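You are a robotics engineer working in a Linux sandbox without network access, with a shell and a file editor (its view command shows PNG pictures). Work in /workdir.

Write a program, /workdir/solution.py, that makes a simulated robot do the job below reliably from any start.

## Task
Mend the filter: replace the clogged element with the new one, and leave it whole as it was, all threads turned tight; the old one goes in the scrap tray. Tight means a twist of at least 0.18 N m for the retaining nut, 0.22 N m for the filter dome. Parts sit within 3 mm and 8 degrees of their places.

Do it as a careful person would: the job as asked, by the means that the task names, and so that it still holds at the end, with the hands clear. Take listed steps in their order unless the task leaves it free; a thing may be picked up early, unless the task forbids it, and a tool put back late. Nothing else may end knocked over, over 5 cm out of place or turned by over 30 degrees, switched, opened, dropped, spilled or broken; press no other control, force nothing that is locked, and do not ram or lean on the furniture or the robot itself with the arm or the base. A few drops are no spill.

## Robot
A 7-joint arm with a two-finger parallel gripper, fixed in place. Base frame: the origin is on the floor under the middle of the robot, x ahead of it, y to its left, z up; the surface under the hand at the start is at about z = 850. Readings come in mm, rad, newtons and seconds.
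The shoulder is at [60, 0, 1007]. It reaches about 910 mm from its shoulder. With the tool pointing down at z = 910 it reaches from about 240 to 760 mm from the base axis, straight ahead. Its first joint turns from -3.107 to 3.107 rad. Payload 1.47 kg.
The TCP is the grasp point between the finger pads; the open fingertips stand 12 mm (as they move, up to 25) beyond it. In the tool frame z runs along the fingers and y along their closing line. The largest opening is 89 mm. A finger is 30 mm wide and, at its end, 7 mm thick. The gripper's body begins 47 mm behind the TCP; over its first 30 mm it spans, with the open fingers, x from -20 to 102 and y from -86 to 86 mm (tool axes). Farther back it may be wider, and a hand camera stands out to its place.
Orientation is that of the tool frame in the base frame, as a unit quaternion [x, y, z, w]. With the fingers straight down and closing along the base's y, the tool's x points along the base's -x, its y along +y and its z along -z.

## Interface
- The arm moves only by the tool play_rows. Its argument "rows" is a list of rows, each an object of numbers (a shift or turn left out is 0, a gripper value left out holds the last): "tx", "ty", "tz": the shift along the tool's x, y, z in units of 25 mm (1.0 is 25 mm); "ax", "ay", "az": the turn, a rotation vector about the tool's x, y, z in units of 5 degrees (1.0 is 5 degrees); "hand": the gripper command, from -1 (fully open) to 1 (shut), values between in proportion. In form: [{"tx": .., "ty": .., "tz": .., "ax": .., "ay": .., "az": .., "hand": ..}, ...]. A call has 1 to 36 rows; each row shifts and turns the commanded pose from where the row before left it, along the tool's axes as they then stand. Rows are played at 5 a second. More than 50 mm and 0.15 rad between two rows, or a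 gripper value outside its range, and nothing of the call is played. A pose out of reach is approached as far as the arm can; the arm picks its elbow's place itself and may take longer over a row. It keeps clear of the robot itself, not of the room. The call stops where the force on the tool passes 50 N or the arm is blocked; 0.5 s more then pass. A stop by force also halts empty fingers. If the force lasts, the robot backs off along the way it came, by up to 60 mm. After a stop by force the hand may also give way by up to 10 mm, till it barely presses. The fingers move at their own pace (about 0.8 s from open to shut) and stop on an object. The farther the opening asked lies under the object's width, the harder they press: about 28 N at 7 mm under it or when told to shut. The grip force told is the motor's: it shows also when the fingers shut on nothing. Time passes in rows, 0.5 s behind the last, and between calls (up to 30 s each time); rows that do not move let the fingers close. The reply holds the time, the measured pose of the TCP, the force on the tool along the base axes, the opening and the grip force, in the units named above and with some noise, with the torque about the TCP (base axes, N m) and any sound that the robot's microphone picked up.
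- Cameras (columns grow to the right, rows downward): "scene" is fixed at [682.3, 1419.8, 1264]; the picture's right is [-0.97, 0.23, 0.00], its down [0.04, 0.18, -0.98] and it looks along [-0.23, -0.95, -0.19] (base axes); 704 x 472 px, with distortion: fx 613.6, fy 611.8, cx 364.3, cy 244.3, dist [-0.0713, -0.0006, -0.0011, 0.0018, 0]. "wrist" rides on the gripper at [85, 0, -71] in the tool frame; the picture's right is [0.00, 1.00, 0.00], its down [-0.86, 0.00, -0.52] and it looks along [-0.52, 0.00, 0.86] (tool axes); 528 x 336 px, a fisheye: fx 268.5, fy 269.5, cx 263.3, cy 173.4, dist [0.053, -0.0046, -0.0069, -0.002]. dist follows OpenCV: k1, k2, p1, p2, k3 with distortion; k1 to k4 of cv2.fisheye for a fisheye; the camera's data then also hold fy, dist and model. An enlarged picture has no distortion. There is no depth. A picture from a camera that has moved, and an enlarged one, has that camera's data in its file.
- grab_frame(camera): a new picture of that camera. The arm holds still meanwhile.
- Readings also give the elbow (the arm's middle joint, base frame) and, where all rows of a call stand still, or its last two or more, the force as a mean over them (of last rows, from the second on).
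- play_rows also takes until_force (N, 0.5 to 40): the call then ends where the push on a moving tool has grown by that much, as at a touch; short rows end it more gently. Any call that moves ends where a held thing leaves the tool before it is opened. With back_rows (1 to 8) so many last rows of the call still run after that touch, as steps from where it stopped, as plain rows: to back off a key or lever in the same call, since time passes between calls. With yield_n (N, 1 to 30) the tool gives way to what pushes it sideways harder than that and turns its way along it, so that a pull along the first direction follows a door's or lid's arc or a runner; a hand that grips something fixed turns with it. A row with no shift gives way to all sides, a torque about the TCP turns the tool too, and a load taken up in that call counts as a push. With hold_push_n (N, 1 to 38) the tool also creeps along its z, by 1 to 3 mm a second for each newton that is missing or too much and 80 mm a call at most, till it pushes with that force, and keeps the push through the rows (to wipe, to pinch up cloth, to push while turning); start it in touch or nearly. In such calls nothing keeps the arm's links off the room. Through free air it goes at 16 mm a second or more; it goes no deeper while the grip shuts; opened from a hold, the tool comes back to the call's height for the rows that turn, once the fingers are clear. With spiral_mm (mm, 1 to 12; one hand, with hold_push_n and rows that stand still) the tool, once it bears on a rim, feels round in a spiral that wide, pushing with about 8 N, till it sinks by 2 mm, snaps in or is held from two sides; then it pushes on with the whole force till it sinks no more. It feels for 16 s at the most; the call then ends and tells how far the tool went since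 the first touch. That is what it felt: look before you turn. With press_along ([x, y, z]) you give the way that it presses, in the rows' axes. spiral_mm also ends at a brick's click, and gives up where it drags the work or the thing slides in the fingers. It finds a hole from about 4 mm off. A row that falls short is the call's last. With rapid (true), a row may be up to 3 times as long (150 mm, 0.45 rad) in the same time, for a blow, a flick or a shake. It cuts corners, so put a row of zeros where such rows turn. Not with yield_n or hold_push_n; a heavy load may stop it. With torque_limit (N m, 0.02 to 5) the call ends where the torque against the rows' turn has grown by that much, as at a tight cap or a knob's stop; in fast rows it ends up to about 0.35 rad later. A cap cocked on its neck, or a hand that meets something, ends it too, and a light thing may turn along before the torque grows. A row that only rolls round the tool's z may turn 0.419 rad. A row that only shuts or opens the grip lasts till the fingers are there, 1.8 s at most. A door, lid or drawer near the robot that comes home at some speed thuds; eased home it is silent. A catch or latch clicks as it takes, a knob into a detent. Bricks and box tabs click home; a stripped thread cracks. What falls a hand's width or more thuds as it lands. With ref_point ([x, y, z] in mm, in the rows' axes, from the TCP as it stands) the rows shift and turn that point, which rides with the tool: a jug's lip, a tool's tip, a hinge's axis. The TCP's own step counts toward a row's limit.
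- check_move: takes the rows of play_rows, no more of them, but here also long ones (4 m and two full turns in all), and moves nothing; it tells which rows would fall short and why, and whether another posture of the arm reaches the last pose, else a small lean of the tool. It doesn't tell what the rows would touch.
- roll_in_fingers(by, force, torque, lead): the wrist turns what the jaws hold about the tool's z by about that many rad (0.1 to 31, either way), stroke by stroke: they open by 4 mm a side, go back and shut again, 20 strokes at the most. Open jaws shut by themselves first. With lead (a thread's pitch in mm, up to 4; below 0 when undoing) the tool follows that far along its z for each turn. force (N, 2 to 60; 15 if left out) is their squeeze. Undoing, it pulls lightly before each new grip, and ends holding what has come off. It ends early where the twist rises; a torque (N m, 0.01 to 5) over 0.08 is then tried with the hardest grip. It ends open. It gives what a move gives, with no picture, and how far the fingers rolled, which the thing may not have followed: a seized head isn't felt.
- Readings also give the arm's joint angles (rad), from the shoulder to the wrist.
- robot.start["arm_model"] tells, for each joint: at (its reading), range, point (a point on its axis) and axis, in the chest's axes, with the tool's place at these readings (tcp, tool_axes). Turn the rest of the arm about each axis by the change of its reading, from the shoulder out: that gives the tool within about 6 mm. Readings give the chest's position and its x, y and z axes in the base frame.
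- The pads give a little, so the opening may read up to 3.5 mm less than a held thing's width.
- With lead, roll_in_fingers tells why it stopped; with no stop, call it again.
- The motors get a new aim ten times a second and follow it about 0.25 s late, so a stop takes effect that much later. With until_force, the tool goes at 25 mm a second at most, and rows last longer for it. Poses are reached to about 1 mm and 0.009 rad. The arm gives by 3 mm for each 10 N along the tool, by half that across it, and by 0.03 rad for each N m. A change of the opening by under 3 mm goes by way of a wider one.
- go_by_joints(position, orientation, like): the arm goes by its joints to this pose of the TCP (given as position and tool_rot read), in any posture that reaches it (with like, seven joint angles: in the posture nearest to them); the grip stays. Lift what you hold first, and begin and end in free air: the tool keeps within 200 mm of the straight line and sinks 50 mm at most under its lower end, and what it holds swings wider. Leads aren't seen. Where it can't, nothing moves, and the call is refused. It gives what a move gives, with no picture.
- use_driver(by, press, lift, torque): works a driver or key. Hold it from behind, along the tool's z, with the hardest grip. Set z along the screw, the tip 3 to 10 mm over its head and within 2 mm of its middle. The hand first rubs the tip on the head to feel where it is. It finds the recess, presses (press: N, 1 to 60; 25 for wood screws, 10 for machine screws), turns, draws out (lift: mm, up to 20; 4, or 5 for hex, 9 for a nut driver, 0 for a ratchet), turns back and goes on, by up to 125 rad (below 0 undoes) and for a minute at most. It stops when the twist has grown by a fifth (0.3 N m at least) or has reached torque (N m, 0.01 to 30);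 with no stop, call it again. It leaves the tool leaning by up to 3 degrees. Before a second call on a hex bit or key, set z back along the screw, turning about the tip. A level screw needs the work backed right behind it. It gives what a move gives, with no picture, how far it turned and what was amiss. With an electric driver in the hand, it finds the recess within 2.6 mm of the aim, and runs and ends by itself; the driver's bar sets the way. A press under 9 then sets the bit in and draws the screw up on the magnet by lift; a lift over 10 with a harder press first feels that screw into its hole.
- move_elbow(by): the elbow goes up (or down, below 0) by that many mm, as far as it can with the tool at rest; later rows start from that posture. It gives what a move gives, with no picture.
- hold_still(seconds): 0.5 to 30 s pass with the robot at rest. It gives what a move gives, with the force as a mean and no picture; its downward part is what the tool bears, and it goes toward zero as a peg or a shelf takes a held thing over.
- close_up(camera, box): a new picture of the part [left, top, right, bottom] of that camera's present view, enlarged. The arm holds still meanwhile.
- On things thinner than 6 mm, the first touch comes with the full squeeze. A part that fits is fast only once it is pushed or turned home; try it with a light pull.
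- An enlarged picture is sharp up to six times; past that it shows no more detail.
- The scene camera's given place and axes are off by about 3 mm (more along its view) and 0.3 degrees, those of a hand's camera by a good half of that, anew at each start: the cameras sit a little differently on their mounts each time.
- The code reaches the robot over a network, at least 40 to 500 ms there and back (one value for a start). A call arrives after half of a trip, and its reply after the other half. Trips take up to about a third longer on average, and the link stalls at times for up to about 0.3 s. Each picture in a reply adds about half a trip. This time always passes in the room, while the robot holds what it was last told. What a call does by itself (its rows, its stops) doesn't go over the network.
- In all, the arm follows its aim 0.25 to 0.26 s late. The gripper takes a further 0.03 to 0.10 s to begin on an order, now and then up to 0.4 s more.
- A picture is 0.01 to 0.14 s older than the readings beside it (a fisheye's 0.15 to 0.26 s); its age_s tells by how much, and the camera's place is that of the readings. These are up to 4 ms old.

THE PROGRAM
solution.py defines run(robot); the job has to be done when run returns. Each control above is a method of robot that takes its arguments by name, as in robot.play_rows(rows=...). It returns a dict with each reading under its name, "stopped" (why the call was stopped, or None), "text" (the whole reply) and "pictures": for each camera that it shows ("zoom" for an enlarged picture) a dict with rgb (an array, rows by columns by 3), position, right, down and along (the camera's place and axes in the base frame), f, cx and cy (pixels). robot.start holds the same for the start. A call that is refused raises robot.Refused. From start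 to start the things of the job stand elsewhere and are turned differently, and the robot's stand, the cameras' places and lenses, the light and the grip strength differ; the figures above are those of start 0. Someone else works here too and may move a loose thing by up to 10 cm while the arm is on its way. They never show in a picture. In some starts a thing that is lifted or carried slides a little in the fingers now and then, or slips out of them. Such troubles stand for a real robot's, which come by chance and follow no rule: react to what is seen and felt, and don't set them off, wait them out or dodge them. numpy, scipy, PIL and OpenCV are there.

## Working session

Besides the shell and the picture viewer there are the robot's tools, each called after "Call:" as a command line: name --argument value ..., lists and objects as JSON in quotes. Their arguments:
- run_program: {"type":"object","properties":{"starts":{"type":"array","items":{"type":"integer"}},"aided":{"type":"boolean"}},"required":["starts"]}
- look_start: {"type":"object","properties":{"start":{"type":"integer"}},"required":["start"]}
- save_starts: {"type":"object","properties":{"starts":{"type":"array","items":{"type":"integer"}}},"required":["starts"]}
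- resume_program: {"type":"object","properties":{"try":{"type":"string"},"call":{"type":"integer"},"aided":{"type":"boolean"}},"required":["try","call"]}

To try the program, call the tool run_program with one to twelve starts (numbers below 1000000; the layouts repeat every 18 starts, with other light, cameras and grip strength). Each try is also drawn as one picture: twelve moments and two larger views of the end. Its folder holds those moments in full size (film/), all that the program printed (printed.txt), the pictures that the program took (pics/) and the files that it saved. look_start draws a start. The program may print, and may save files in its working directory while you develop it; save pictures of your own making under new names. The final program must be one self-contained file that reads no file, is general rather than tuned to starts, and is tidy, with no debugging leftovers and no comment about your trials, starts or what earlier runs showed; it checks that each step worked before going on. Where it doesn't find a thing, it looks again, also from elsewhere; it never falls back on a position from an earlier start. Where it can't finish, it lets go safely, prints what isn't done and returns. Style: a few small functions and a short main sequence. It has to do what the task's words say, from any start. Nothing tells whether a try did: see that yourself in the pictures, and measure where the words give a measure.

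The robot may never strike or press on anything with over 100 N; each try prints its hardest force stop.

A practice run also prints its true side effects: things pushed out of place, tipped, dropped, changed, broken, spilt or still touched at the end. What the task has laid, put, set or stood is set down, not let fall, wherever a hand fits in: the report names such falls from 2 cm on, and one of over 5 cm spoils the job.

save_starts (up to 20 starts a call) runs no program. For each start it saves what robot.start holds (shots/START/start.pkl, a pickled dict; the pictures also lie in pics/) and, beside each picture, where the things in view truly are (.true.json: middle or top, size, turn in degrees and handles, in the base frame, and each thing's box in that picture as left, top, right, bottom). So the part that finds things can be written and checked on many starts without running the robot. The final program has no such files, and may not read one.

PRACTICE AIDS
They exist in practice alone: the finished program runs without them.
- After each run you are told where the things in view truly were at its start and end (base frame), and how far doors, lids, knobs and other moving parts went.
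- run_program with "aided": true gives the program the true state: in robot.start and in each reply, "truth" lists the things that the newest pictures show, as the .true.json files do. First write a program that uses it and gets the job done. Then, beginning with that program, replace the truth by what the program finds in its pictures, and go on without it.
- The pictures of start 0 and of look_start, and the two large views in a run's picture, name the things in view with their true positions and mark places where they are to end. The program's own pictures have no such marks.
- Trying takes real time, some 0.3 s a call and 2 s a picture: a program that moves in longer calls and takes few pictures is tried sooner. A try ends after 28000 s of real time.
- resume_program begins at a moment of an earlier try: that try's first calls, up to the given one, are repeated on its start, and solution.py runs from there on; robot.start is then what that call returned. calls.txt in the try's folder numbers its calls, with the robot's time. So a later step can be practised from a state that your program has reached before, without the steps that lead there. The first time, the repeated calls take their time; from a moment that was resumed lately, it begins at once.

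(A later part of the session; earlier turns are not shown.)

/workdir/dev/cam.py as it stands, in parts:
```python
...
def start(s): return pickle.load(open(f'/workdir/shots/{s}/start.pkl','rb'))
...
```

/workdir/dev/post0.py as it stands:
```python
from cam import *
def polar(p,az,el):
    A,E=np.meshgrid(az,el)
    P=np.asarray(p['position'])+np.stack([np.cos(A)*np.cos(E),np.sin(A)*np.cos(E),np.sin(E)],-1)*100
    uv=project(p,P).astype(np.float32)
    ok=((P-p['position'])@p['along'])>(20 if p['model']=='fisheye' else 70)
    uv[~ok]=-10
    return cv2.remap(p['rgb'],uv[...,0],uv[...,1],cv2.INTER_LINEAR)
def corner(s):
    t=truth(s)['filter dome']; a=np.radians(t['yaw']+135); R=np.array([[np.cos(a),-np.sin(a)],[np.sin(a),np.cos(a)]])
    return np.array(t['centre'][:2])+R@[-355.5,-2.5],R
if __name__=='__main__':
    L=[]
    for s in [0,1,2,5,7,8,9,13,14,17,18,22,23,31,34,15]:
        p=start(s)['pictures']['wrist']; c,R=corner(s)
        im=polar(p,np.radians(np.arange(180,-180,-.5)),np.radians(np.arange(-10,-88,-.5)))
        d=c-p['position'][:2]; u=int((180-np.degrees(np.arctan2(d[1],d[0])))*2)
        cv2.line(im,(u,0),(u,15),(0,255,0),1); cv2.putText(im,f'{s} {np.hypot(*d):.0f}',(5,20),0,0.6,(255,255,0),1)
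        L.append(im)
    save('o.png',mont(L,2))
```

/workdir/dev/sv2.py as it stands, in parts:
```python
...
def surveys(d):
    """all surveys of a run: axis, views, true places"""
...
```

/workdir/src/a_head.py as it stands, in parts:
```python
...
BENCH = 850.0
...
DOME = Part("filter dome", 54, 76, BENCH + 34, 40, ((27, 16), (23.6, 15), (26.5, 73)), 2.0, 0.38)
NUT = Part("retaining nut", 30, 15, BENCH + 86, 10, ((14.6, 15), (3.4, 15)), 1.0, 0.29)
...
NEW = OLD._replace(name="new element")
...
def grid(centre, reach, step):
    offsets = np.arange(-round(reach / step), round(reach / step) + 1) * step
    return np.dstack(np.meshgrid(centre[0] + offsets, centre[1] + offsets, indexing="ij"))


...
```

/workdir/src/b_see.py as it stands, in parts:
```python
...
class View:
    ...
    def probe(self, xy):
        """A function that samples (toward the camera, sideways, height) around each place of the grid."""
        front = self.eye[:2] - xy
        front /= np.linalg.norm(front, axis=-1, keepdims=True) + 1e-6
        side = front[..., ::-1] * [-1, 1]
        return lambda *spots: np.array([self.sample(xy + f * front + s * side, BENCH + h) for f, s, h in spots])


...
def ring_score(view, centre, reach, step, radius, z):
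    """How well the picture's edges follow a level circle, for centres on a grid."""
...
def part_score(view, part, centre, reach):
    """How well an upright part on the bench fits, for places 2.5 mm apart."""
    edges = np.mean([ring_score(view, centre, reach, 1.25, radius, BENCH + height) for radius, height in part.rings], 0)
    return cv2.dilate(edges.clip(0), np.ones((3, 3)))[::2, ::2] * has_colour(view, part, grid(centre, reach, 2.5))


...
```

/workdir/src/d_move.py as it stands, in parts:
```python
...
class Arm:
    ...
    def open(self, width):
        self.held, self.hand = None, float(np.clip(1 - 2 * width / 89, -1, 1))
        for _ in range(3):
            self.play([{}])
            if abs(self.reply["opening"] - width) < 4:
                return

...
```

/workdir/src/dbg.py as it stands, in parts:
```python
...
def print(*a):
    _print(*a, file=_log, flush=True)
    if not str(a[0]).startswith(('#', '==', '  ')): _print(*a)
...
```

```bash
cd /workdir/runs; ls | tail -20; tail -n 22 028_start8/log.txt | cut -c1-260; echo; tail -n 40 028_start11/log.txt | cut -c1-260
```

```text
020_start7
021_start0
022_start0
023_start0
024_start0
025_start0
026_start0
027_start0
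028_start1
028_start10
028_start11
028_start12
028_start13
028_start15
028_start16
028_start3
028_start4
028_start54
028_start6
028_start8
#129 play13 {'until_force': 4} t259.9 [274.4, 367.5, 877.0] y-143 l[4 1] F[0.0, 0.4, 0.8] T0.0 o30.7 g28.2 j7 -2.74 sw 0.00 room 92 stopped in row 10: the force on the tool changed by as much as was asked; the commanded pose now lies on the r
#130 play6 {'until_force': 4} t261.3 [274.0, 367.1, 877.0] y-143 l[2 1] F[0.4, 0.2, -0.7] T-0.01 o30.7 g27.8 j7 -2.75 sw 0.00 room 92 stopped in row 3: the force on the tool changed by as much as was asked; the commanded pose now lies on the ro
#131 play1  t262.5 [274.3, 366.3, 877.0] y-143 l[2 1] F[-0.05, 0.12, 0.24] T-0.02 o45.8 g0.1 j7 -2.75 sw 0.00 room 93 
#132 play4  t263.9 [274.7, 367.7, 897.4] y-143 l[2 1] F[-0.3, -0.4, -0.5] T0.02 o45.8 g0.1 j7 -2.75 sw 0.00 room 93 
#133 play9  t266.4 [273.9, 366.8, 1002.6] y-143 l[1 3] F[-0.4, -0.9, -0.1] T0.0 o45.8 g0.1 j7 -2.75 sw 0.01 room 92 
  -> set_down retaining nut True
  -> park retaining nut None
#134 play1  t267.8 [274.0, 366.9, 1002.5] y-143 l[2 1] F[0.12, -0.08, -0.12] T-0.01 o47.5 g0.0 j7 -2.75 sw 0.01 room 92 
#135 go_b0  t271.7 [459.5, 431.7, 1002.9] y47 l[-4  0] F[0.0, -0.3, 0.0] T0.0 o47.5 g0.1 j7 -0.01 sw 0.01 room 188 
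#136 play20 {'until_force': 4} t276.3 [459.9, 432.3, 930.4] y47 l[4 0] F[-0.3, 0.0, -0.1] T0.04 o47.5 g0.1 j7 -0.00 sw 0.00 room 188 
#137 play2  t277.4 [460.1, 432.3, 929.5] y47 l[4 0] F[0.2, 0.3, -0.8] T-0.02 o47.5 g0.0 j7 -0.00 sw 0.00 room 187 
#138 play2  t278.4 [458.2, 432.1, 929.9] y47 l[-4  0] F[-0.6, -1.2, 0.0] T0.02 o47.5 g0.1 j7 -0.00 sw 0.00 room 188 
#139 play2  t279.5 [459.2, 431.0, 930.4] y47 l[-4  0] F[0.0, 0.2, -0.4] T-0.01 o47.5 g0.0 j7 -0.01 sw 0.00 room 188 
#140 play2  t280.5 [459.2, 433.2, 929.9] y47 l[4 0] F[0.5, 0.4, -0.2] T0.05 o47.5 g0.0 j7 0.00 sw 0.00 room 187 
#141 play1  t281.8 [459.9, 432.4, 930.0] y47 l[4 0] F[0.48, -0.46, 0.14] T0.02 o31.2 g27.9 j7 0.00 sw 0.00 room 187 
#142 play18 {'until_force': 4} t283.4 [459.7, 432.1, 942.6] y47 l[4 0] F[-0.3, 0.7, -0.2] T0.01 o31.2 g27.9 j7 0.00 sw 0.00 room 188 stopped in row 5: the force on the tool changed by as much as was asked; the commanded pose now lies on the ro
#143 play15 {'until_force': 4} t284.4 [459.8, 431.9, 943.1] y47 l[4 0] F[0.6, 0.0, -0.2] T0.0 o31.2 g27.9 j7 0.00 sw -0.00 room 188 stopped in row 2: the force on the tool changed by as much as was asked; the commanded pose now lies on the ro
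ve
    self.take_off(part)
  File "solution.py", line 769, in take_off
    raise Failed(f"the {part.name} sticks")
<run_path>.Failed: the clogged element sticks

#366 close_up
  -> fit_rings retaining nut foot [506.27 263.17 850.  ] d [0.4 0.4] fit 0.88
  colour [ 4.38  0.66 -0.52] [[ True]]
#367 play26 {'until_force': 4} t793.1 [504.9, 262.1, 895.3] y120 l[ 2 -1] F[-0.4, 0.1, 0.4] T0.0 o53.8 g0.0 j7 -1.55 sw -0.01 room 186 
#368 play2  t794.1 [507.4, 263.7, 895.6] y121 l[-7  4] F[1.0, 0.0, -0.2] T-0.01 o53.8 g0.1 j7 -1.57 sw -0.02 room 187 
#369 close_up
  -> fit_rings retaining nut foot [506.67 263.57 850.  ] d [-0.2  0.2] fit 0.75
  colour [ 4.2   0.9  -0.77] [[ True]]
#370 play6 {'until_force': 4} t796.3 [507.2, 265.4, 877.3] y120 l[ 1 -3] F[0.0, -0.7, 0.4] T-0.03 o53.8 g0.1 j7 -1.55 sw -0.02 room 186 
#371 play2  t797.4 [506.6, 263.9, 875.6] y121 l[3 5] F[0.4, 0.2, 1.0] T0.0 o53.8 g0.1 j7 -1.56 sw -0.02 room 187 
#372 play1  t798.6 [506.1, 263.6, 875.2] y121 l[2 3] F[-0.2, -0.16, 0.15] T-0.01 o30.2 g28.5 j7 -1.56 sw -0.02 room 187 
  -> pick retaining nut True
  -> fetch retaining nut True
== put_on retaining nut
#373 play9  t801.1 [505.9, 263.0, 986.6] y121 l[2 3] F[0.0, -0.7, 0.6] T-0.02 o30.2 g27.5 j7 -1.56 sw -0.01 room 187 
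      TRUTH retaining nut [507.0, 262.0, 969.0] tilt 0
#374 go_b0  t802.7 [388.0, 290.8, 988.5] y168 l[-4  2] F[0.6, 0.2, -0.2] T0.03 o30.2 g28.0 j7 -2.21 sw 0.00 room 162 
      TRUTH retaining nut [389.0, 291.0, 971.0] tilt 0
#375 close_up
  -> fit_rings retaining nut foot [387.99 290.84 963.3 ] d [1.2 0.4] fit 0.71
#376 play5  t804.7 [388.9, 290.5, 988.3] y167 l[-4  2] F[-0.05, -0.03, -0.17] T-0.01 o30.2 g27.6 j7 -2.21 sw 0.00 room 162 
#377 play5 {'until_force': 4} t806.4 [388.2, 291.2, 974.7] y167 l[ 4 -2] F[0.0, -0.2, -0.7] T0.01 o30.2 g27.8 j7 -2.20 sw 0.00 room 161 
#378 play2  t807.4 [387.3, 290.4, 974.8] y167 l[ 4 -2] F[0.5, 0.5, -0.3] T-0.05 o30.2 g28.3 j7 -2.20 sw 0.00 room 161 
#379 play2  t808.5 [388.3, 289.9, 975.6] y167 l[-4  0] F[0.6, 0.0, -0.4] T0.01 o30.2 g28.3 j7 -2.21 sw 0.00 room 162 
#380 play11 {'until_force': 4} t810.2 [389.1, 291.0, 969.2] y167 l[-4  0] F[-1.1, -0.1, 0.5] T0.03 o30.2 g27.5 j7 -2.21 sw 0.00 room 162 stopped in row 5: the force on the tool changed by as much as was asked; the commanded pose now lies on the ro
#381 play8 {'until_force': 4} t811.7 [388.3, 290.0, 967.0] y167 l[-4  4] F[-1.3, -0.7, 0.6] T0.01 o30.2 g28.1 j7 -2.21 sw 0.00 room 162 stopped in row 5: the force on the tool changed by as much as was asked; the commanded pose now lies on the ro
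#382 play6 {'until_force': 4} t812.8 [388.3, 290.0, 967.0] y168 l[-4  4] F[-0.1, -0.7, 1.2] T0.02 o30.2 g28.0 j7 -2.21 sw 0.00 room 162 stopped in row 2: the force on the tool changed by as much as was asked; the commanded pose now lies on the ro
#383 play5  t814.5 [389.2, 291.2, 970.1] y167 l[-4  2] F[0.03, -0.41, -1.15] T-0.02 o30.2 g27.5 j7 -2.21 sw 0.00 room 162 
#384 play3 {'hold_push_n': 8, 'spiral_mm': 4, 'press_along': [-0.004194327157518287, -0.0015521210654431048, 0.9999899992199393]} t831.9 [388.8, 289.7, 965.4] y168 l[-5 13] F[-0.53, 0.17, 7.54] T0.0 o30.2 g27.7 j7 -2.23 sw 0.01 room 163 the tool went since the
#385 play5  t833.6 [388.9, 289.7, 965.4] y168 l[-11  13] F[-11.26, 11.85, 3.81] T-0.01 o30.2 g27.8 j7 -2.23 sw 0.00 room 163 
#386 play3 {'hold_push_n': 8, 'spiral_mm': 4, 'press_along': [-0.013175970339080419, -0.010682247108390039, 0.9998561313520756]} t850.5 [388.1, 290.5, 964.8] y163 l[ 26 -30] F[-1.01, 0.92, 7.05] T0.02 o30.2 g28.1 j7 -2.09 sw 0.01 room 157 the tool went since t
#387 play5  t852.1 [388.0, 290.4, 964.8] y163 l[ 28 -26] F[2.21, 3.71, 2.61] T0.06 o30.2 g27.9 j7 -2.09 sw 0.01 room 157 
  -> put_on retaining nut False
== park retaining nut
== free_spot
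  -> free_spot [511.27 373.17]
#388 play3  t853.4 [387.1, 290.8, 972.2] y164 l[ 18 -27] F[7.2, 13.2, -22.2] T0.04 o30.2 g28.0 j7 -2.10 sw 0.01 room 157 
#389 go_b0  t855.0 [396.6, 289.3, 971.8] y160 l[-52 -80] F[-3.0, -2.8, 1.5] T0.06 o31.6 g28.1 j7 -2.07 sw 0.00 room 162 stopped: the force on the tool passed its limit at 51 N (the readings are from after the stop); the commanded 
"stopped"])
<run_path>.Failed: the force on the tool passed its limit at 51 N (the readings are from after the stop); the commanded pose is now the measured one
```

```bash
cd /workdir/runs; grep -n -E "^==|->|TRUTH|missed" 028_start15/log.txt | cut -c1-200 | sed -n 1,140p
```

```text
1:      TRUTH new element [455.0, 461.0, 870.0] tilt 0
2:      TRUTH retaining nut [566.0, 325.0, 943.0] tilt 0
3:      TRUTH filter dome [566.0, 325.0, 922.0] tilt 0
4:      TRUTH clogged element [566.0, 325.0, 916.0] tilt 0
5:      TRUTH scrap tray [484.0, 216.0, 864.0] tilt 0
9:  -> find_post [[ 215.4  343.2   30.  3000. ]]
11:      TRUTH leaflet [712.0, 163.0, 983.0] tilt 0
13:  -> fit_rings retaining nut foot [568. 348. 936.] d [ -2.1 -24. ] fit 0.62
14:  -> find_filter [565.9 324. ]
18:  -> fit_rings retaining nut foot [565.9 324.  936. ] d [-0.6  0.8] fit 0.62
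21:  -> fit_rings retaining nut foot [565.3 324.8 936. ] d [-0.8  2.2] fit 0.63
24:  -> fit_rings retaining nut foot [565.3 324.8 936. ] d [1.4 1.4] fit 0.69
27:  -> fit_rings retaining nut foot [565.3 324.8 936. ] d [1.8 1.6] fit 0.57
30:  -> fit_rings retaining nut foot [565.3 324.8 936. ] d [0.2 2. ] fit 0.63
33:  -> fit_rings retaining nut foot [565.3 324.8 936. ] d [-0.8  0.2] fit 0.58
36:  -> fit_rings retaining nut foot [565.3 324.8 936. ] d [ 0.8 -0.2] fit 0.60
38:  -> calibrate [565.59 325.85] MOUNT [-0.282, 0.84, 1.516, -0.00177, -0.00038, -0.00041]
39:== survey
48:  -> fit_tray [485.59 217.85]
49:  -> survey {'new element': array([455.59, 460.85])}
50:== unscrew filter dome
75:  -> unscrew filter dome None
77:      TRUTH filter dome [565.0, 327.0, 997.0] tilt 0
78:== park filter dome
79:== free_spot
80:  -> free_spot [448.09 350.85]
82:      TRUTH filter dome [447.0, 351.0, 998.0] tilt 0
84:  -> is_free True
85:== set_down filter dome
87:      TRUTH filter dome [447.0, 351.0, 899.0] tilt 0
93:  -> set_down filter dome True
94:  -> park filter dome None
95:== unscrew retaining nut
152:  -> unscrew retaining nut None
154:      TRUTH retaining nut [565.0, 325.0, 969.0] tilt 0
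155:== park retaining nut
156:== free_spot
157:  -> free_spot [585.59 208.35]
159:      TRUTH retaining nut [575.0, 266.0, 969.0] tilt 2
161:      TRUTH retaining nut [585.0, 209.0, 970.0] tilt 0
163:  -> is_free False
164:== free_spot
165:  -> free_spot [528.09 405.85]
167:      TRUTH retaining nut [557.0, 307.0, 970.0] tilt 2
169:      TRUTH retaining nut [528.0, 406.0, 969.0] tilt 0
171:  -> is_free True
172:== set_down retaining nut
174:      TRUTH retaining nut [528.0, 406.0, 871.0] tilt 0
180:  -> set_down retaining nut True
181:  -> park retaining nut None
188:      TRUTH clogged element [566.0, 326.0, 980.0] tilt 0
189:== scrap clogged element
191:      TRUTH clogged element [486.0, 217.0, 981.0] tilt 0
193:  -> fit_tray [485.59 217.85]
194:== set_down clogged element
196:      TRUTH clogged element [486.0, 218.0, 887.0] tilt 0
202:  -> set_down clogged element True
203:  -> scrap clogged element None
204:== fetch new element
208:== pick new element
210:  -> fit_rings new element foot [455.59 460.85 850.  ] d [0. 0.] fit 0.78
214:  -> fit_rings new element foot [455.59 460.85 850.  ] d [-0.2  0.4] fit 0.74
219:  -> pick new element True
220:  -> fetch new element True
221:== put_on new element
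223:      TRUTH new element [456.0, 461.0, 982.0] tilt 0
225:      TRUTH new element [482.0, 426.0, 982.0] tilt 4
227:      TRUTH new element [510.0, 392.0, 982.0] tilt 5
229:      TRUTH new element [537.0, 359.0, 982.0] tilt 4
231:      TRUTH new element [565.0, 326.0, 982.0] tilt 0
233:  -> fit_rings new element foot [565.32 325.68 962.  ] d [1. 0.] fit 0.45
238:      TRUTH new element [565.0, 326.0, 916.0] tilt 0
240:  -> put_on new element True
244:== sits new element
247:  -> fit_rings new element foot [565.59 325.85 896.  ] d [0. 0.] fit 0.75
248:  -> sits new element True
249:== fetch retaining nut
252:== pick retaining nut
254:  -> fit_rings retaining nut foot [528.09 405.85 850.  ] d [0.4 0.8] fit 0.87
257:      TRUTH retaining nut [479.0, 471.0, 857.0] tilt 0
259:  -> fit_rings retaining nut foot [528.49 406.65 850.  ] d [4.8 5.2] fit 0.06
260:  -> pick retaining nut False
263:== pick retaining nut
265:  -> fit_rings retaining nut foot [528.09 405.85 850.  ] d [ -8.4 -10.8] fit 0.01
266:  -> pick retaining nut False
268:== survey
277:  -> fit_tray [485.59 217.85]
278:  -> survey {'filter dome': array([448.09, 350.85]), 'retaining nut': None}
279:  -> fetch retaining nut False
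280:== unscrew retaining nut
286:the fingers missed the retaining nut
288:== fetch retaining nut
289:== survey
299:  -> fit_tray [485.59 217.85]
300:  -> survey {'filter dome': array([448.09, 353.35]), 'retaining nut': None}
301:  -> fetch retaining nut False
302:== unscrew retaining nut
308:the fingers missed the retaining nut
310:== fetch retaining nut
311:== survey
321:  -> fit_tray [485.59 217.85]
322:  -> survey {'filter dome': array([448.09, 350.85]), 'retaining nut': None}
323:  -> fetch retaining nut False
324:== unscrew retaining nut
330:the fingers missed the retaining nut
332:== fetch retaining nut
333:== survey
343:  -> fit_tray [485.59 217.85]
344:  -> survey {'filter dome': array([448.09, 350.85]), 'retaining nut': None}
345:  -> fetch retaining nut False
346:== unscrew retaining nut
352:the fingers missed the retaining nut
354:== fetch retaining nut
355:== survey
365:  -> fit_tray [485.59 217.85]
366:  -> survey {'filter dome': array([448.09, 350.85]), 'retaining nut': None}
367:  -> fetch retaining nut False
368:== unscrew retaining nut
374:the fingers missed the retaining nut
376:== fetch retaining nut
377:== survey
387:  -> fit_tray [485.59 217.85]
388:  -> survey {'filter dome': array([448.09, 350.85]), 'retaining nut': None}
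389:  -> fetch retaining nut False
390:== unscrew retaining nut
396:the fingers missed the retaining nut
398:== fetch retaining nut
399:== survey
409:  -> fit_tray [485.59 217.85]
410:  -> survey {'filter dome': array([448.09, 353.35]), 'retaining nut': None}
411:  -> fetch retaining nut False
412:== unscrew retaining nut
418:the fingers missed the retaining nut
```

```bash
cd /workdir/runs/028_start15; ls pics | sed -n 1,80p | tr '\n' ' '; sed -n 266,279p log.txt | cut -c1-200; cat ../../dev/sv2.py; cat ../../dev/lib.py | head -40
```

```text
000_scene.json 000_scene.png 000_wrist.json 000_wrist.png 004_wrist.json 004_wrist.png 006_zoom.json 006_zoom.png 010_zoom.json 010_zoom.png 012_zoom.json 012_zoom.png 015_zoom.json 015_zoom.png 017_zoom.json 017_zoom.png 019_zoom.json 019_zoom.png 022_zoom.json 022_zoom.png 024_zoom.json 024_zoom.png 026_wrist.json 026_wrist.png 029_wrist.json 029_wrist.png 031_wrist.json 031_wrist.png 034_wrist.json 034_wrist.png 070_wrist.json 070_wrist.png 150_wrist.json 150_wrist.png 153_wrist.json 153_wrist.png 169_wrist.json 169_wrist.png 180_zoom.json 180_zoom.png 183_zoom.json 183_zoom.png 192_zoom.json 192_zoom.png 203_zoom.json 203_zoom.png 207_zoom.json 207_zoom.png 209_zoom.json 209_zoom.png 212_zoom.json 212_zoom.png 215_wrist.json 215_wrist.png 218_wrist.json 218_wrist.png 220_wrist.json 220_wrist.png 222_wrist.json 222_wrist.png 232_wrist.json 232_wrist.png 234_wrist.json 234_wrist.png 236_wrist.json 236_wrist.png 238_wrist.json 238_wrist.png 248_wrist.json 248_wrist.png 250_wrist.json 250_wrist.png 253_wrist.json 253_wrist.png 255_wrist.json 255_wrist.png 265_wrist.json 265_wrist.png 267_wrist.json 267_wrist.png   -> pick retaining nut False
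#178 play2  t350.6 [528.2, 406.1, 1003.4] y-26 l[ 0 -2] F[-0.6, -0.6, 0.4] T0.02 o53.6 g0.1 j7 1.33 sw -0.31 room 121 
== survey
#179 go_b0  t352.4 [565.5, 326.0, 1076.3] y-93 l[0 0] F[-0.5, -0.7, -0.5] T0.0 o53.6 g0.1 j7 2.20 sw -0.00 room 128 
#180 grab_frame
#181 go_b0  t355.1 [565.6, 325.8, 1076.3] y-10 l[-2  0] F[0.2, -0.1, -0.1] T0.0 o53.6 g0.0 j7 0.76 sw -0.02 room 130 
#182 grab_frame
#183 go_b0  t357.8 [565.2, 325.6, 1076.2] y76 l[3 0] F[0.1, 0.1, -0.8] T0.02 o53.6 g0.1 j7 -0.74 sw -0.03 room 132 
#184 grab_frame
#185 go_b0  t360.5 [565.5, 325.6, 1076.2] y159 l[0 0] F[0.2, 0.4, 0.0] T0.01 o53.6 g0.0 j7 -2.19 sw -0.04 room 134 
#186 grab_frame
  -> fit_tray [485.59 217.85]
  -> survey {'filter dome': array([448.09, 350.85]), 'retaining nut': None}
  -> fetch retaining nut False
from lib import *
import sys,re
def surveys(d):
    """all surveys of a run: axis, views, true places"""
    L=open(d+'/log.txt').read().split('\n'); s=int(d.split('start')[1])
    T={k:(np.array(v['centre']),0) for k,v in truth(s%72 if s<72 else s%18).items() if 'centre' in v}
    out=[]; cur=None; ax=None; fs=iter(sorted(glob.glob(d+'/pics/*wrist.png'),key=lambda f:int(f.split('/')[-1].split('_')[0]))[1:])
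    for l in L:
        m=re.match(r'\s+TRUTH (.*) \[(.*)\] tilt (\d+)',l)
        if m: T[m[1]]=(np.array(m[2].split(','),float),int(m[3]))
        m=re.search(r'calibrate \[(.*?)\]',l)
        if m: ax=np.array(m[1].split(),float)
        if l.startswith('== survey'): cur=[]
        m=re.match(r'#(\d+) grab_frame',l)
        if m:
            f=next(fs)
            if cur is not None: cur.append(f)
        if l.startswith('  -> survey'):
            out.append((ax,[View(loadpic(n)) for n in cur],dict(T))); cur=None
    return out
import warnings; warnings.simplefilter('ignore')
from cam import start,truth,loadpic,mont,save
from post0 import corner
import time,glob
for _f in ('a_head','b_see','c_arm'): exec(open(f'/workdir/src/{_f}.py').read())
```

```bash
cd /workdir/runs/028_start15; python -c "
import cv2,numpy as np
a=[cv2.imread(f'pics/{n}_wrist.png') for n in (215,218,220,222)]
cv2.imwrite('/tmp/m.png',np.vstack([np.hstack(a[:2]),np.hstack(a[2:])]))"
```

```text
(no output)
```

View /tmp/m.png

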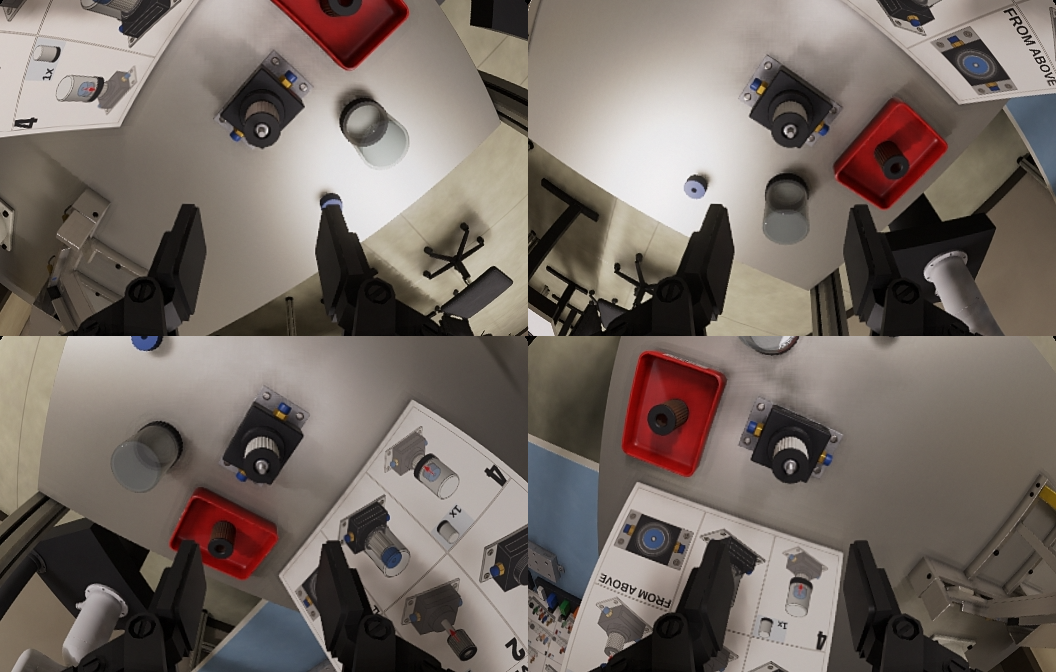

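```bash
cd /workdir/runs; grep -n -B6 -A2 "TRUTH leaflet" 028_start3/log.txt | cut -c1-200 | tail -n 32; echo; grep -h "TRUTH leaflet" 028_*/log.txt | tr '\n' ' '; echo; grep -c slipped 0[12]*/log.txt | grep -v ":0"; grep -h slipped 0[12]*/log.txt | sort | uniq -c
```

```text
1-      TRUTH new element [602.0, 435.0, 870.0] tilt 0
2-      TRUTH retaining nut [601.0, 290.0, 943.0] tilt 0
3-      TRUTH filter dome [601.0, 290.0, 922.0] tilt 0
4-      TRUTH clogged element [601.0, 290.0, 916.0] tilt 0
5:      TRUTH leaflet [741.0, 140.0, 983.0] tilt 0
6-      TRUTH scrap tray [477.0, 380.0, 864.0] tilt 0
7-#1 play1  t1.8 [405.5, 57.6, 1149.3] y180 l[2 2] F[0.02, -0.03, 0.07] T-0.03 o0.2 g22.8 j7 -2.39 sw -1.00 room 445 
--
260-#179 play25 {'until_force': 4} t372.1 [616.3, 172.4, 894.7] y129 l[-2  1] F[0.1, 1.1, 0.4] T-0.02 o54.3 g0.0 j7 -1.95 sw -0.01 room 133 
261-#180 close_up
262-  -> fit_rings retaining nut foot [616.56 172.11 850.  ] d [ 0.6 -0.2] fit 0.63
263-  colour [ 4.14  0.86 -0.76] [[ True]]
264-#181 play6 {'until_force': 4} t374.3 [616.8, 171.9, 876.5] y130 l[-2  1] F[-0.5, 1.3, -2.3] T-0.04 o54.3 g0.0 j7 -1.96 sw -0.01 room 133 
265-#182 play1  t375.6 [617.1, 171.6, 876.6] y130 l[-2  1] F[0.21, 0.1, 0.04] T0.06 o30.8 g27.7 j7 -1.96 sw -0.01 room 134 
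266:      TRUTH leaflet [743.0, 139.0, 983.0] tilt 0
267-  -> pick retaining nut True
268-  -> fetch retaining nut True
--
443-      TRUTH filter dome [616.0, 172.0, 1001.0] tilt 2
444-#303 grab_frame
445-  -> is_free True
446-== set_down filter dome
447-#304 play21 {'until_force': 4} t700.6 [616.0, 172.6, 919.9] y153 l[ 3 -3] F[0.0, 0.3, 0.8] T0.03 o52.8 g27.6 j7 -2.35 sw -0.01 room 132 
448-      TRUTH filter dome [616.0, 173.0, 902.0] tilt 3
449:      TRUTH leaflet [745.0, 138.0, 983.0] tilt 0
450-#305 play12 {'until_force': 4} t703.2 [615.6, 171.9, 906.8] y152 l[ 3 -3] F[-0.1, -0.4, 1.5] T0.01 o52.8 g27.6 j7 -2.35 sw -0.01 room 133 stopped in row 10: the force on the tool changed by as muc
451:      TRUTH leaflet [749.0, 136.0, 983.0] tilt 0
452-#306 play6 {'until_force': 4} t704.7 [615.6, 171.9, 906.8] y152 l[ 3 -3] F[0.1, -0.5, 0.4] T0.02 o52.8 g28.1 j7 -2.35 sw -0.01 room 132 stopped in row 4: the force on the tool changed by as much a
453-#307 play1  t705.8 [615.7, 171.9, 906.9] y152 l[-4  1] F[-0.22, -0.03, 0.17] T-0.03 o69.8 g0.1 j7 -2.35 sw -0.01 room 133 

      TRUTH leaflet [642.0, 142.0, 983.0] tilt 0       TRUTH leaflet [672.0, 183.0, 983.0] tilt 0       TRUTH leaflet [558.0, 90.0, 983.0] tilt 0       TRUTH leaflet [703.0, 97.0, 983.0] tilt 0       TRUTH leaflet [512.0, 141.0, 983.0] tilt 0       TRUTH leaflet [712.0, 163.0, 983.0] tilt 0       TRUTH leaflet [652.0, 329.0, 983.0] tilt 0       TRUTH leaflet [665.0, 309.0, 983.0] tilt 0       TRUTH leaflet [670.0, 304.0, 983.0] tilt 0       TRUTH leaflet [741.0, 140.0, 983.0] tilt 0       TRUTH leaflet [743.0, 139.0, 983.0] tilt 0       TRUTH leaflet [745.0, 138.0, 983.0] tilt 0       TRUTH leaflet [749.0, 136.0, 983.0] tilt 0       TRUTH leaflet [753.0, 88.0, 983.0] tilt 0       TRUTH leaflet [608.0, 182.0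, 983.0] tilt 0       TRUTH leaflet [572.0, 268.0, 983.0] tilt 0 
019_start9/log.txt:1
020_start2/log.txt:1
028_start1/log.txt:1
      3 the retaining nut slipped out
```

```bash
cd /workdir/runs; cut -c1-230 028_start54/log.txt | head -70
```

```text
      TRUTH new element [459.0, 417.0, 870.0] tilt 0
      TRUTH retaining nut [495.0, 325.0, 943.0] tilt 0
      TRUTH filter dome [495.0, 325.0, 922.0] tilt 0
      TRUTH clogged element [495.0, 325.0, 916.0] tilt 0
      TRUTH scrap tray [414.0, 216.0, 864.0] tilt 0
#1 play1  t1.8 [91.8, 380.5, 1115.1] y180 l[0 0] F[-0.03, -0.14, 0.04] T-0.02 o0.0 g22.7 j7 1.07 sw 0.58 room 445 
  -> find_post [[ 136.8  320.5   30.  3000. ]]
#2 go_b0  t8.0 [64.5, 395.7, 1103.7] y-176 l[18 13] F[-0.9, 0.6, -0.3] T0.01 o0.0 g22.5 j7 1.06 sw 0.62 room 22 
#3 play6  t9.6 [65.6, 394.9, 1133.6] y-176 l[18 11] F[1.2, 0.1, -0.4] T0.0 o0.0 g22.0 j7 1.37 sw 0.19 room 8 out of reach, approached as far as the arm can: row 3 (row 3: joint 6 at its end (1 is at the shoulder); short
#4 go_b0  t10.9 [49.1, 405.1, 1126.6] y-174 l[10 31] F[-0.7, 0.4, -0.4] T-0.01 o0.0 g22.6 j7 1.33 sw 0.27 room 25 
#5 play4  t12.3 [49.8, 404.0, 1140.7] y-174 l[ 5 48] F[-0.1, -0.5, -0.8] T-0.02 o0.0 g22.7 j7 1.42 sw 0.12 room 16 out of reach, approached as far as the arm can: row 2 (row 2: joint 5, 6 at its end (1 is at the shoulder); sh
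== detour
  -> detour None
#6 go_b0  t13.9 [27.2, 411.2, 1137.6] y-173 l[-57  71] F[-0.3, -0.5, -0.5] T-0.03 o0.0 g22.4 j7 1.38 sw 0.19 room 25 
#7 play4  t15.2 [27.1, 410.7, 1148.4] y-173 l[-55  77] F[0.5, 0.1, -0.1] T-0.01 o0.0 g22.4 j7 1.48 sw 0.03 room 18 out of reach, approached as far as the arm can: row 2 (row 2: joint 3, 5, 6 at its end (1 is at the shoulder);
== detour
  -> detour None
#8 go_b0  t17.0 [12.3, 419.2, 1145.4] y-173 l[-102  104] F[-0.3, -0.2, 1.2] T0.02 o0.0 g22.1 j7 1.43 sw 0.14 room 26 
#9 play3  t18.1 [12.0, 418.7, 1154.2] y-173 l[-102  104] F[0.2, 0.6, 0.5] T-0.01 o0.0 g22.7 j7 1.50 sw 0.04 room 21 out of reach, approached as far as the arm can: row 1 (row 1: joint 3, 6 at its end (1 is at the shoulder); sh
== detour
  -> detour None
#10 play3  t19.6 [11.8, 417.4, 1155.3] y-173 l[-104  101] F[-0.4, 0.3, 0.3] T-0.01 o0.0 g22.9 j7 1.50 sw 0.04 room 21 out of reach, approached as far as the arm can: row 1 (row 1: joint 3, 6 at its end (1 is at the shoulder); sh
== detour
  -> detour None
#11 play3  t21.8 [12.9, 416.5, 1156.5] y-173 l[-104  101] F[-0.5, 0.7, 0.1] T0.01 o0.0 g22.1 j7 1.49 sw 0.04 room 21 out of reach, approached as far as the arm can: row 1 (row 1: joint 3, 6 at its end (1 is at the shoulder); sh
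== detour
  -> detour None
#12 play2  t23.4 [12.7, 416.0, 1156.8] y-173 l[-104  101] F[0.2, 0.8, -1.4] T-0.04 o0.0 g23.1 j7 1.49 sw 0.04 room 21 out of reach, approached as far as the arm can: row 1 (row 1: joint 3, 6 at its end (1 is at the shoulder); sh
== detour
  -> detour None
#13 play2  t24.7 [12.3, 415.1, 1157.8] y-173 l[-104  101] F[-0.1, -0.6, -0.1] T0.02 o0.0 g22.8 j7 1.49 sw 0.04 room 21 out of reach, approached as far as the arm can: row 1 (row 1: joint 3, 6 at its end (1 is at the shoulder); sh
== detour
  -> detour None
#14 play2  t26.0 [12.5, 414.3, 1158.3] y-173 l[-104  101] F[0.0, 0.5, -1.1] T-0.02 o0.0 g22.5 j7 1.49 sw 0.04 room 21 out of reach, approached as far as the arm can: row 1 (row 1: joint 3, 6 at its end (1 is at the shoulder); sh
== detour
  -> detour None
#15 play2  t27.4 [12.4, 413.5, 1158.4] y-172 l[-101  112] F[0.3, 0.8, -0.1] T-0.01 o0.0 g22.7 j7 1.49 sw 0.04 room 22 out of reach, approached as far as the arm can: row 1 (row 1: joint 3, 6 at its end (1 is at the shoulder); sh
== detour
  -> detour None
#16 play2  t28.8 [12.4, 413.5, 1158.4] y-172 l[-101  112] F[0.2, -0.2, -0.5] T-0.02 o0.0 g22.4 j7 1.49 sw 0.04 room 22 out of reach, approached as far as the arm can: row 1 (row 1: joint 3, 6 at its end (1 is at the shoulder); sh
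== detour
  -> detour None
#17 play2  t30.2 [12.4, 413.5, 1158.4] y-172 l[-101  112] F[0.5, 0.9, 0.4] T0.01 o0.0 g22.9 j7 1.49 sw 0.04 room 22 out of reach, approached as far as the arm can: row 1 (row 1: joint 3, 6 at its end (1 is at the shoulder); sh
== detour
  -> detour None
#18 play2  t31.6 [12.4, 413.5, 1158.4] y-172 l[-101  112] F[-0.1, -0.2, 0.4] T0.0 o0.0 g22.9 j7 1.49 sw 0.04 room 22 out of reach, approached as far as the arm can: row 1 (row 1: joint 3, 6 at its end (1 is at the shoulder); sh
== detour
  -> detour None
#19 play2  t33.0 [12.4, 413.5, 1158.4] y-172 l[-101  112] F[-0.6, -0.2, -0.7] T0.0 o0.0 g23.4 j7 1.49 sw 0.04 room 22 out of reach, approached as far as the arm can: row 1 (row 1: joint 3, 6 at its end (1 is at the shoulder); sh
== detour
  -> detour None
#20 play2  t34.7 [12.4, 413.5, 1158.4] y-172 l[-101  112] F[0.1, 0.4, -0.3] T0.01 o0.0 g22.4 j7 1.49 sw 0.04 room 22 out of reach, approached as far as the arm can: row 1 (row 1: joint 3, 6 at its end (1 is at the shoulder); sh
== detour
  -> detour None
#21 play2  t36.1 [12.4, 413.5, 1158.4] y-172 l[-101  112] F[0.3, -0.9, 0.9] T-0.03 o0.0 g23.1 j7 1.49 sw 0.04 room 22 out of reach, approached as far as the arm can: row 1 (row 1: joint 3, 6 at its end (1 is at the shoulder); sh
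== detour
  -> detour 4
#22 go_b0  t37.8 [-95.1, 473.6, 1197.4] y-173 l[-409  436] F[0.0, 0.5, -0.6] T-0.02 o0.0 g22.6 j7 1.60 sw 0.09 room 43 
#23 go_b0  t39.3 [-185.6, 512.1, 1290.4] y-169 l[-615  654] F[-0.2, 0.4, 0.1] T0.0 o0.0 g22.8 j7 1.75 sw 0.08 room 60 
#24 go_by_joints REFUSED it found no way there; nothing moved
(ways)][1])
  File "solution.py", line 473, in go
    raise Failed("there is no clear way past the post")
<run_path>.Failed: there is no clear way past the post
```

```bash
cd /workdir/runs; cut -c1-200 028_start54/log.txt | tail -n +71 | head -30; cat 028_start54/calls.txt | tail -n 4 | cut -c1-400; cat ../dev/t54.py; python - <<'E'
import pickle
s=pickle.load(open('/workdir/shots/54/start.pkl','rb'))
print(s['arm_model']['range'], s['joint angles'], s['position'], s['elbow'])
E
```

```text
20 34.7 s play_rows
21 36.1 s play_rows
22 37.8 s go_by_joints
23 39.3 s go_by_joints
from lib import *
np.set_printoptions(precision=2,suppress=True,linewidth=200)
import sys
for s in map(int,sys.argv[1:]):
    st=start(s); b=Body(st); post=[(*corner(s)[0],30,3000)]; q=np.array(st['joint angles'])
    e=b.ease(q,post); q0=e[-1] if e else q
    f=np.array(truth(s)['filter dome']['centre'][:2]); sh=b.shoulder[:2]; perch=point(sh+(f-sh)*min(.9,540/distance(f,sh)),1171)
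    for turn in (-1.4,1.4):
        q1,ok=b.inverse(perch[None],attitude(np.array([b.bearing(perch)+turn])).as_matrix(),np.zeros(1)); q1=q1[0]
        o=[]
        for k in range(5):
            t0=time.time(); r=b.direct(q0,q1,post) or b.detour(q0,q1,post)
            if r is None: o.append('None'); continue
            P=np.array([q0]+r); room,low,lean=b.legs(P[:-1],P[1:],post)
            o.append('%d legs len %.1f room %.0f lean %.1f (%.0fs)'%(len(r),np.linalg.norm(np.diff(P,axis=0),axis=1).sum(),room.min(),lean.max(),time.time()-t0))
        print(s,turn,o)
    print(P)
[[-3.05433, 3.05433], [-2.02458, 2.05949], [-3.05433, 3.05433], [-0.05236, 3.15905], [-3.05433, 3.05433], [-1.65806, 3.10669], [-3.05433, 3.05433]] [-0.792, -0.461, 1.801, 1.367, -2.691, -1.653, 1.073] [91.6, 380.5, 1115.1] [-2.5, 137.0, 1264.7]
```

```bash
cd /workdir/dev; python - <<'E'
from lib import *
np.set_printoptions(precision=2,suppress=True,linewidth=200)
for s in range(72):
    st=start(s); q=np.array(st['joint angles'])
    if q[5]<0.8 or abs(q[4])>1.2 or q[1]<-0.3 or abs(q[2])>1.3: print(s,q,st['position'])
E
ls /workdir/shots | wc -l
```

```text
1 [ 0.19  0.46  1.44  1.42 -0.46  1.65 -1.56] [214.1, 489.3, 1115.4]
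3 [ 1.55 -0.77 -0.8   1.86 -0.55  1.83 -2.39] [405.5, 57.8, 1149.2]
4 [ 1.51 -0.46 -0.88  1.67 -0.35  1.77 -2.53] [434.7, 105.8, 1176.2]
5 [ 1.57 -0.64 -0.83  1.57 -0.5   1.99 -2.51] [411.9, 35.0, 1218.1]
7 [ 0.11  0.52  1.53  1.43 -0.53  1.67 -1.56] [235.9, 479.3, 1115.6]
8 [ 1.16 -0.51  0.23  1.9   0.11  1.74 -1.77] [80.0, 310.4, 1173.2]
9 [ 0.56  0.66  1.86  1.28 -0.7   1.98 -0.97] [10.3, 463.0, 1190.8]
10 [ 1.48 -0.71 -0.88  1.99 -0.53  1.64 -2.45] [428.0, 64.4, 1096.0]
11 [-1.4  -0.77  0.74  1.87  0.51  1.85  2.47] [390.6, -28.6, 1158.1]
12 [ 1.28 -0.73 -0.75  1.79 -0.5   1.89 -2.64] [397.6, -20.2, 1175.8]
14 [-1.44 -0.85  0.68  1.98  0.52  1.84  2.35] [366.6, -54.5, 1141.7]
15 [ 1.1  -0.66 -0.37  1.84 -0.24  1.92 -2.42] [305.5, 97.1, 1209.2]
16 [ 0.75 -0.31 -0.02  1.61 -0.01  1.85 -2.41] [318.7, 227.7, 1223.0]
17 [ 0.16  0.49  1.48  1.31 -0.5   1.75 -1.61] [246.8, 473.4, 1144.9]
18 [ 0.61  0.56  1.42  0.87 -0.64  2.08 -1.49] [179.5, 481.3, 1227.9]
21 [ 1.18 -0.57 -0.56  1.97 -0.29  1.67 -2.48] [375.3, 112.2, 1137.9]
23 [ 1.17 -0.45  0.02  1.68  0.01  1.91 -1.95] [165.8, 274.0, 1233.5]
27 [ 1.43 -0.65 -0.7   1.81 -0.42  1.84 -2.41] [382.6, 83.9, 1177.5]
29 [ 1.36 -0.59 -0.91  1.66 -0.47  1.84 -2.74] [442.4, -21.6, 1179.1]
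30 [ 0.78 -0.42 -0.03  1.83 -0.01  1.73 -2.4 ] [307.1, 220.9, 1179.9]
33 [ 1.35 -0.66 -0.69  1.85 -0.41  1.81 -2.47] [385.6, 69.3, 1167.3]
34 [ 1.52 -0.45  0.01  1.79  0.    1.8  -1.61] [71.9, 312.1, 1200.3]
35 [ 1.26 -0.77 -0.6   1.97 -0.42  1.83 -2.46] [356.1, 47.4, 1155.8]
37 [-1.67 -0.75  0.85  1.76  0.56  1.87  2.35] [416.8, -72.6, 1162.9]
38 [-1.67 -0.86  0.74  1.59  0.66  2.15  2.4 ] [391.7, 5.9, 1219.0]
39 [ 0.75 -0.31  0.    1.6   0.    1.85 -2.39] [312.3, 236.6, 1224.0]
40 [ 1.32 -0.46  0.06  1.77  0.03  1.83 -1.77] [109.2, 301.3, 1208.6]
41 [ 1.08 -0.67 -0.33  1.91 -0.21  1.86 -2.39] [298.5, 116.7, 1191.6]
42 [ 1.16 -0.52 -0.56  1.79 -0.27  1.79 -2.54] [379.4, 97.5, 1185.3]
46 [ 0.23  0.44  1.39  1.33 -0.43  1.71 -1.61] [224.0, 484.8, 1139.6]
47 [ 0.78 -0.35  0.    1.8   0.    1.69 -2.36] [313.1, 249.9, 1171.2]
48 [-0.25  0.57  1.96  1.33 -0.58  1.97 -1.62] [271.9, 374.7, 1211.2]
49 [-1.61 -0.77  0.76  1.47  0.63  2.18  2.52] [390.8, 28.3, 1244.9]
51 [ 1.44 -0.34  0.02  1.71  0.01  1.77 -1.69] [97.6, 345.8, 1198.1]
53 [ 1.54 -0.81 -0.91  1.97 -0.62  1.71 -2.42] [431.7, 40.8, 1096.0]
54 [-0.79 -0.46  1.8   1.37 -2.69 -1.65  1.07] [91.6, 380.5, 1115.1]
55 [-1.63 -0.83  0.84  1.85  0.61  1.86  2.35] [414.0, -54.0, 1142.2]
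56 [ 0.86 -0.34  0.02  1.67  0.01  1.81 -2.26] [276.2, 265.8, 1210.7]
57 [ 0.97 -0.62 -0.23  1.9  -0.14  1.84 -2.39] [287.3, 141.9, 1195.0]
60 [ 0.95 -0.46 -0.41  1.81 -0.18  1.75 -2.6 ] [375.0, 112.7, 1180.1]
61 [-1.92 -0.69  1.01  1.51  0.62  1.96  2.38] [455.7, -82.1, 1193.7]
62 [ 1.2  -0.49 -0.57  1.72 -0.27  1.84 -2.53] [377.7, 103.7, 1202.2]
65 [ 0.05  0.32  1.76  1.48 -0.32  1.72 -1.37] [82.2, 455.7, 1166.2]
66 [ 1.31 -0.57 -0.78  1.52 -0.43  2.01 -2.72] [400.9, -15.9, 1235.5]
67 [ 1.34 -0.54 -0.9   1.75 -0.42  1.74 -2.69] [448.3, 18.1, 1155.6]
69 [ 1.2  -0.47 -0.56  1.68 -0.26  1.86 -2.53] [376.8, 107.4, 1210.1]
70 [ 1.52 -0.5   0.01  1.96  0.01  1.69 -1.61] [69.9, 312.7, 1158.4]
71 [-1.51 -0.76  0.74  1.77  0.52  1.93  2.42] [389.4, -42.5, 1183.6]
72
```

```bash
cd /workdir/dev; cat e2.py | head -30; python - <<'E'
from sv2 import *
np.set_printoptions(precision=2,suppress=True,linewidth=200)
S=surveys('/workdir/runs/028_start15')
ax,views,T=S[1]
c=T['retaining nut'][0]
for v in views:
    xy=grid(c,5,2.5); at=v.probe(xy); part=NUT; radius=15
    top = at((radius - 5, 0, part.height), (0, radius - 5, part.height), (0, 5 - radius, part.height)).mean(0)
    e=np.mean([ring_score(v, c, 5, 1.25, r, BENCH + h) for r, h in part.rings], 0)
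    print(top[2,2], e.max(), part_score(v,NUT,c,5).max())
E
```

```text
from sv2 import *
for d in sys.argv[1:]:
  for ax,V,T in surveys('../runs/'+d)[:3]:
    xy=grid(ax,380,2.5); t0=time.time()
    B=np.any([bare_bench(v,xy,ax) for v in V],0)
    on=ramp(cv2.blur(B.astype(np.float32),(41,41)),0.5)*(distance(xy,ax)>48)
    o=[]
    for p in (DOME,NUT,NEW,OLD):
        votes=sum(part_score(v,p,ax,380) for v in V)*on
        t=T[p.name][0]; f=votes*(distance(xy,t)>25)
        o.append('%s %.2f/%.2f'%(p.name.split()[0],(votes*(distance(xy,t)<10)).max(),f.max()))
    print(d,*o,'%.1fs'%(time.time()-t0))
[ 4.6   0.18 -0.13] 0.251082457370178 0.09394059837217686
[ 5.17  0.28 -0.21] 0.6404457892737483 0.0
[nan nan nan] 0.25415120472188496 0.0
[nan nan nan] 0.006808533148061114 0.0
```

```bash
cd /workdir/dev; cat > e3.py <<'E'
from sv2 import *
np.set_printoptions(precision=2,suppress=True,linewidth=200)
R={}
for d in sorted(glob.glob('../runs/020_*')+glob.glob('../runs/028_*')):
  try: S=surveys(d)[:3]
  except Exception as e: continue
  for ax,V,T in S:
    for part in (DOME,NUT,NEW):
        c,tilt=T[part.name]
        if c[2]>BENCH+part.height/2+3: continue
        for v in V:
            xy=grid(c,5,2.5); at=v.probe(xy); radius=part.width/2; half=part.height/2
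            e=np.mean([ring_score(v, c, 5, 1.25, r, BENCH + h) for r, h in part.rings], 0).max()
            top = at((radius - 5, 0, part.height), (0, radius - 5, part.height), (0, 5 - radius, part.height)).mean(0)[2,2]
            side = at((radius, 0, half), (radius - 2, 7, half), (radius - 2, -7, half)).mean(0)[2,2]
            if e>0.35 and np.isfinite(top[0]): R.setdefault(part.name,[]).append((e,top[1],side[2]))
for k,v in R.items(): v=np.array(v); print(k,len(v),'\n',np.nanpercentile(v,[0,5,50,95,100],axis=0).T)
E
python e3.py
```

```text
new element 59 
 [[ 0.42  0.52  0.59  0.69  0.75]
 [ 0.03  0.04  0.08  0.1   0.1 ]
 [-0.04 -0.01  0.03  0.11  0.16]]
filter dome 15 
 [[ 0.35  0.36  0.42  0.46  0.46]
 [ 0.04  0.05  0.06  0.1   0.11]
 [-0.1  -0.09 -0.04  0.    0.01]]
retaining nut 18 
 [[ 0.62  0.63  0.69  0.75  0.77]
 [ 0.27  0.27  0.86  0.97  0.98]
 [-0.72 -0.72 -0.4  -0.03 -0.03]]
```

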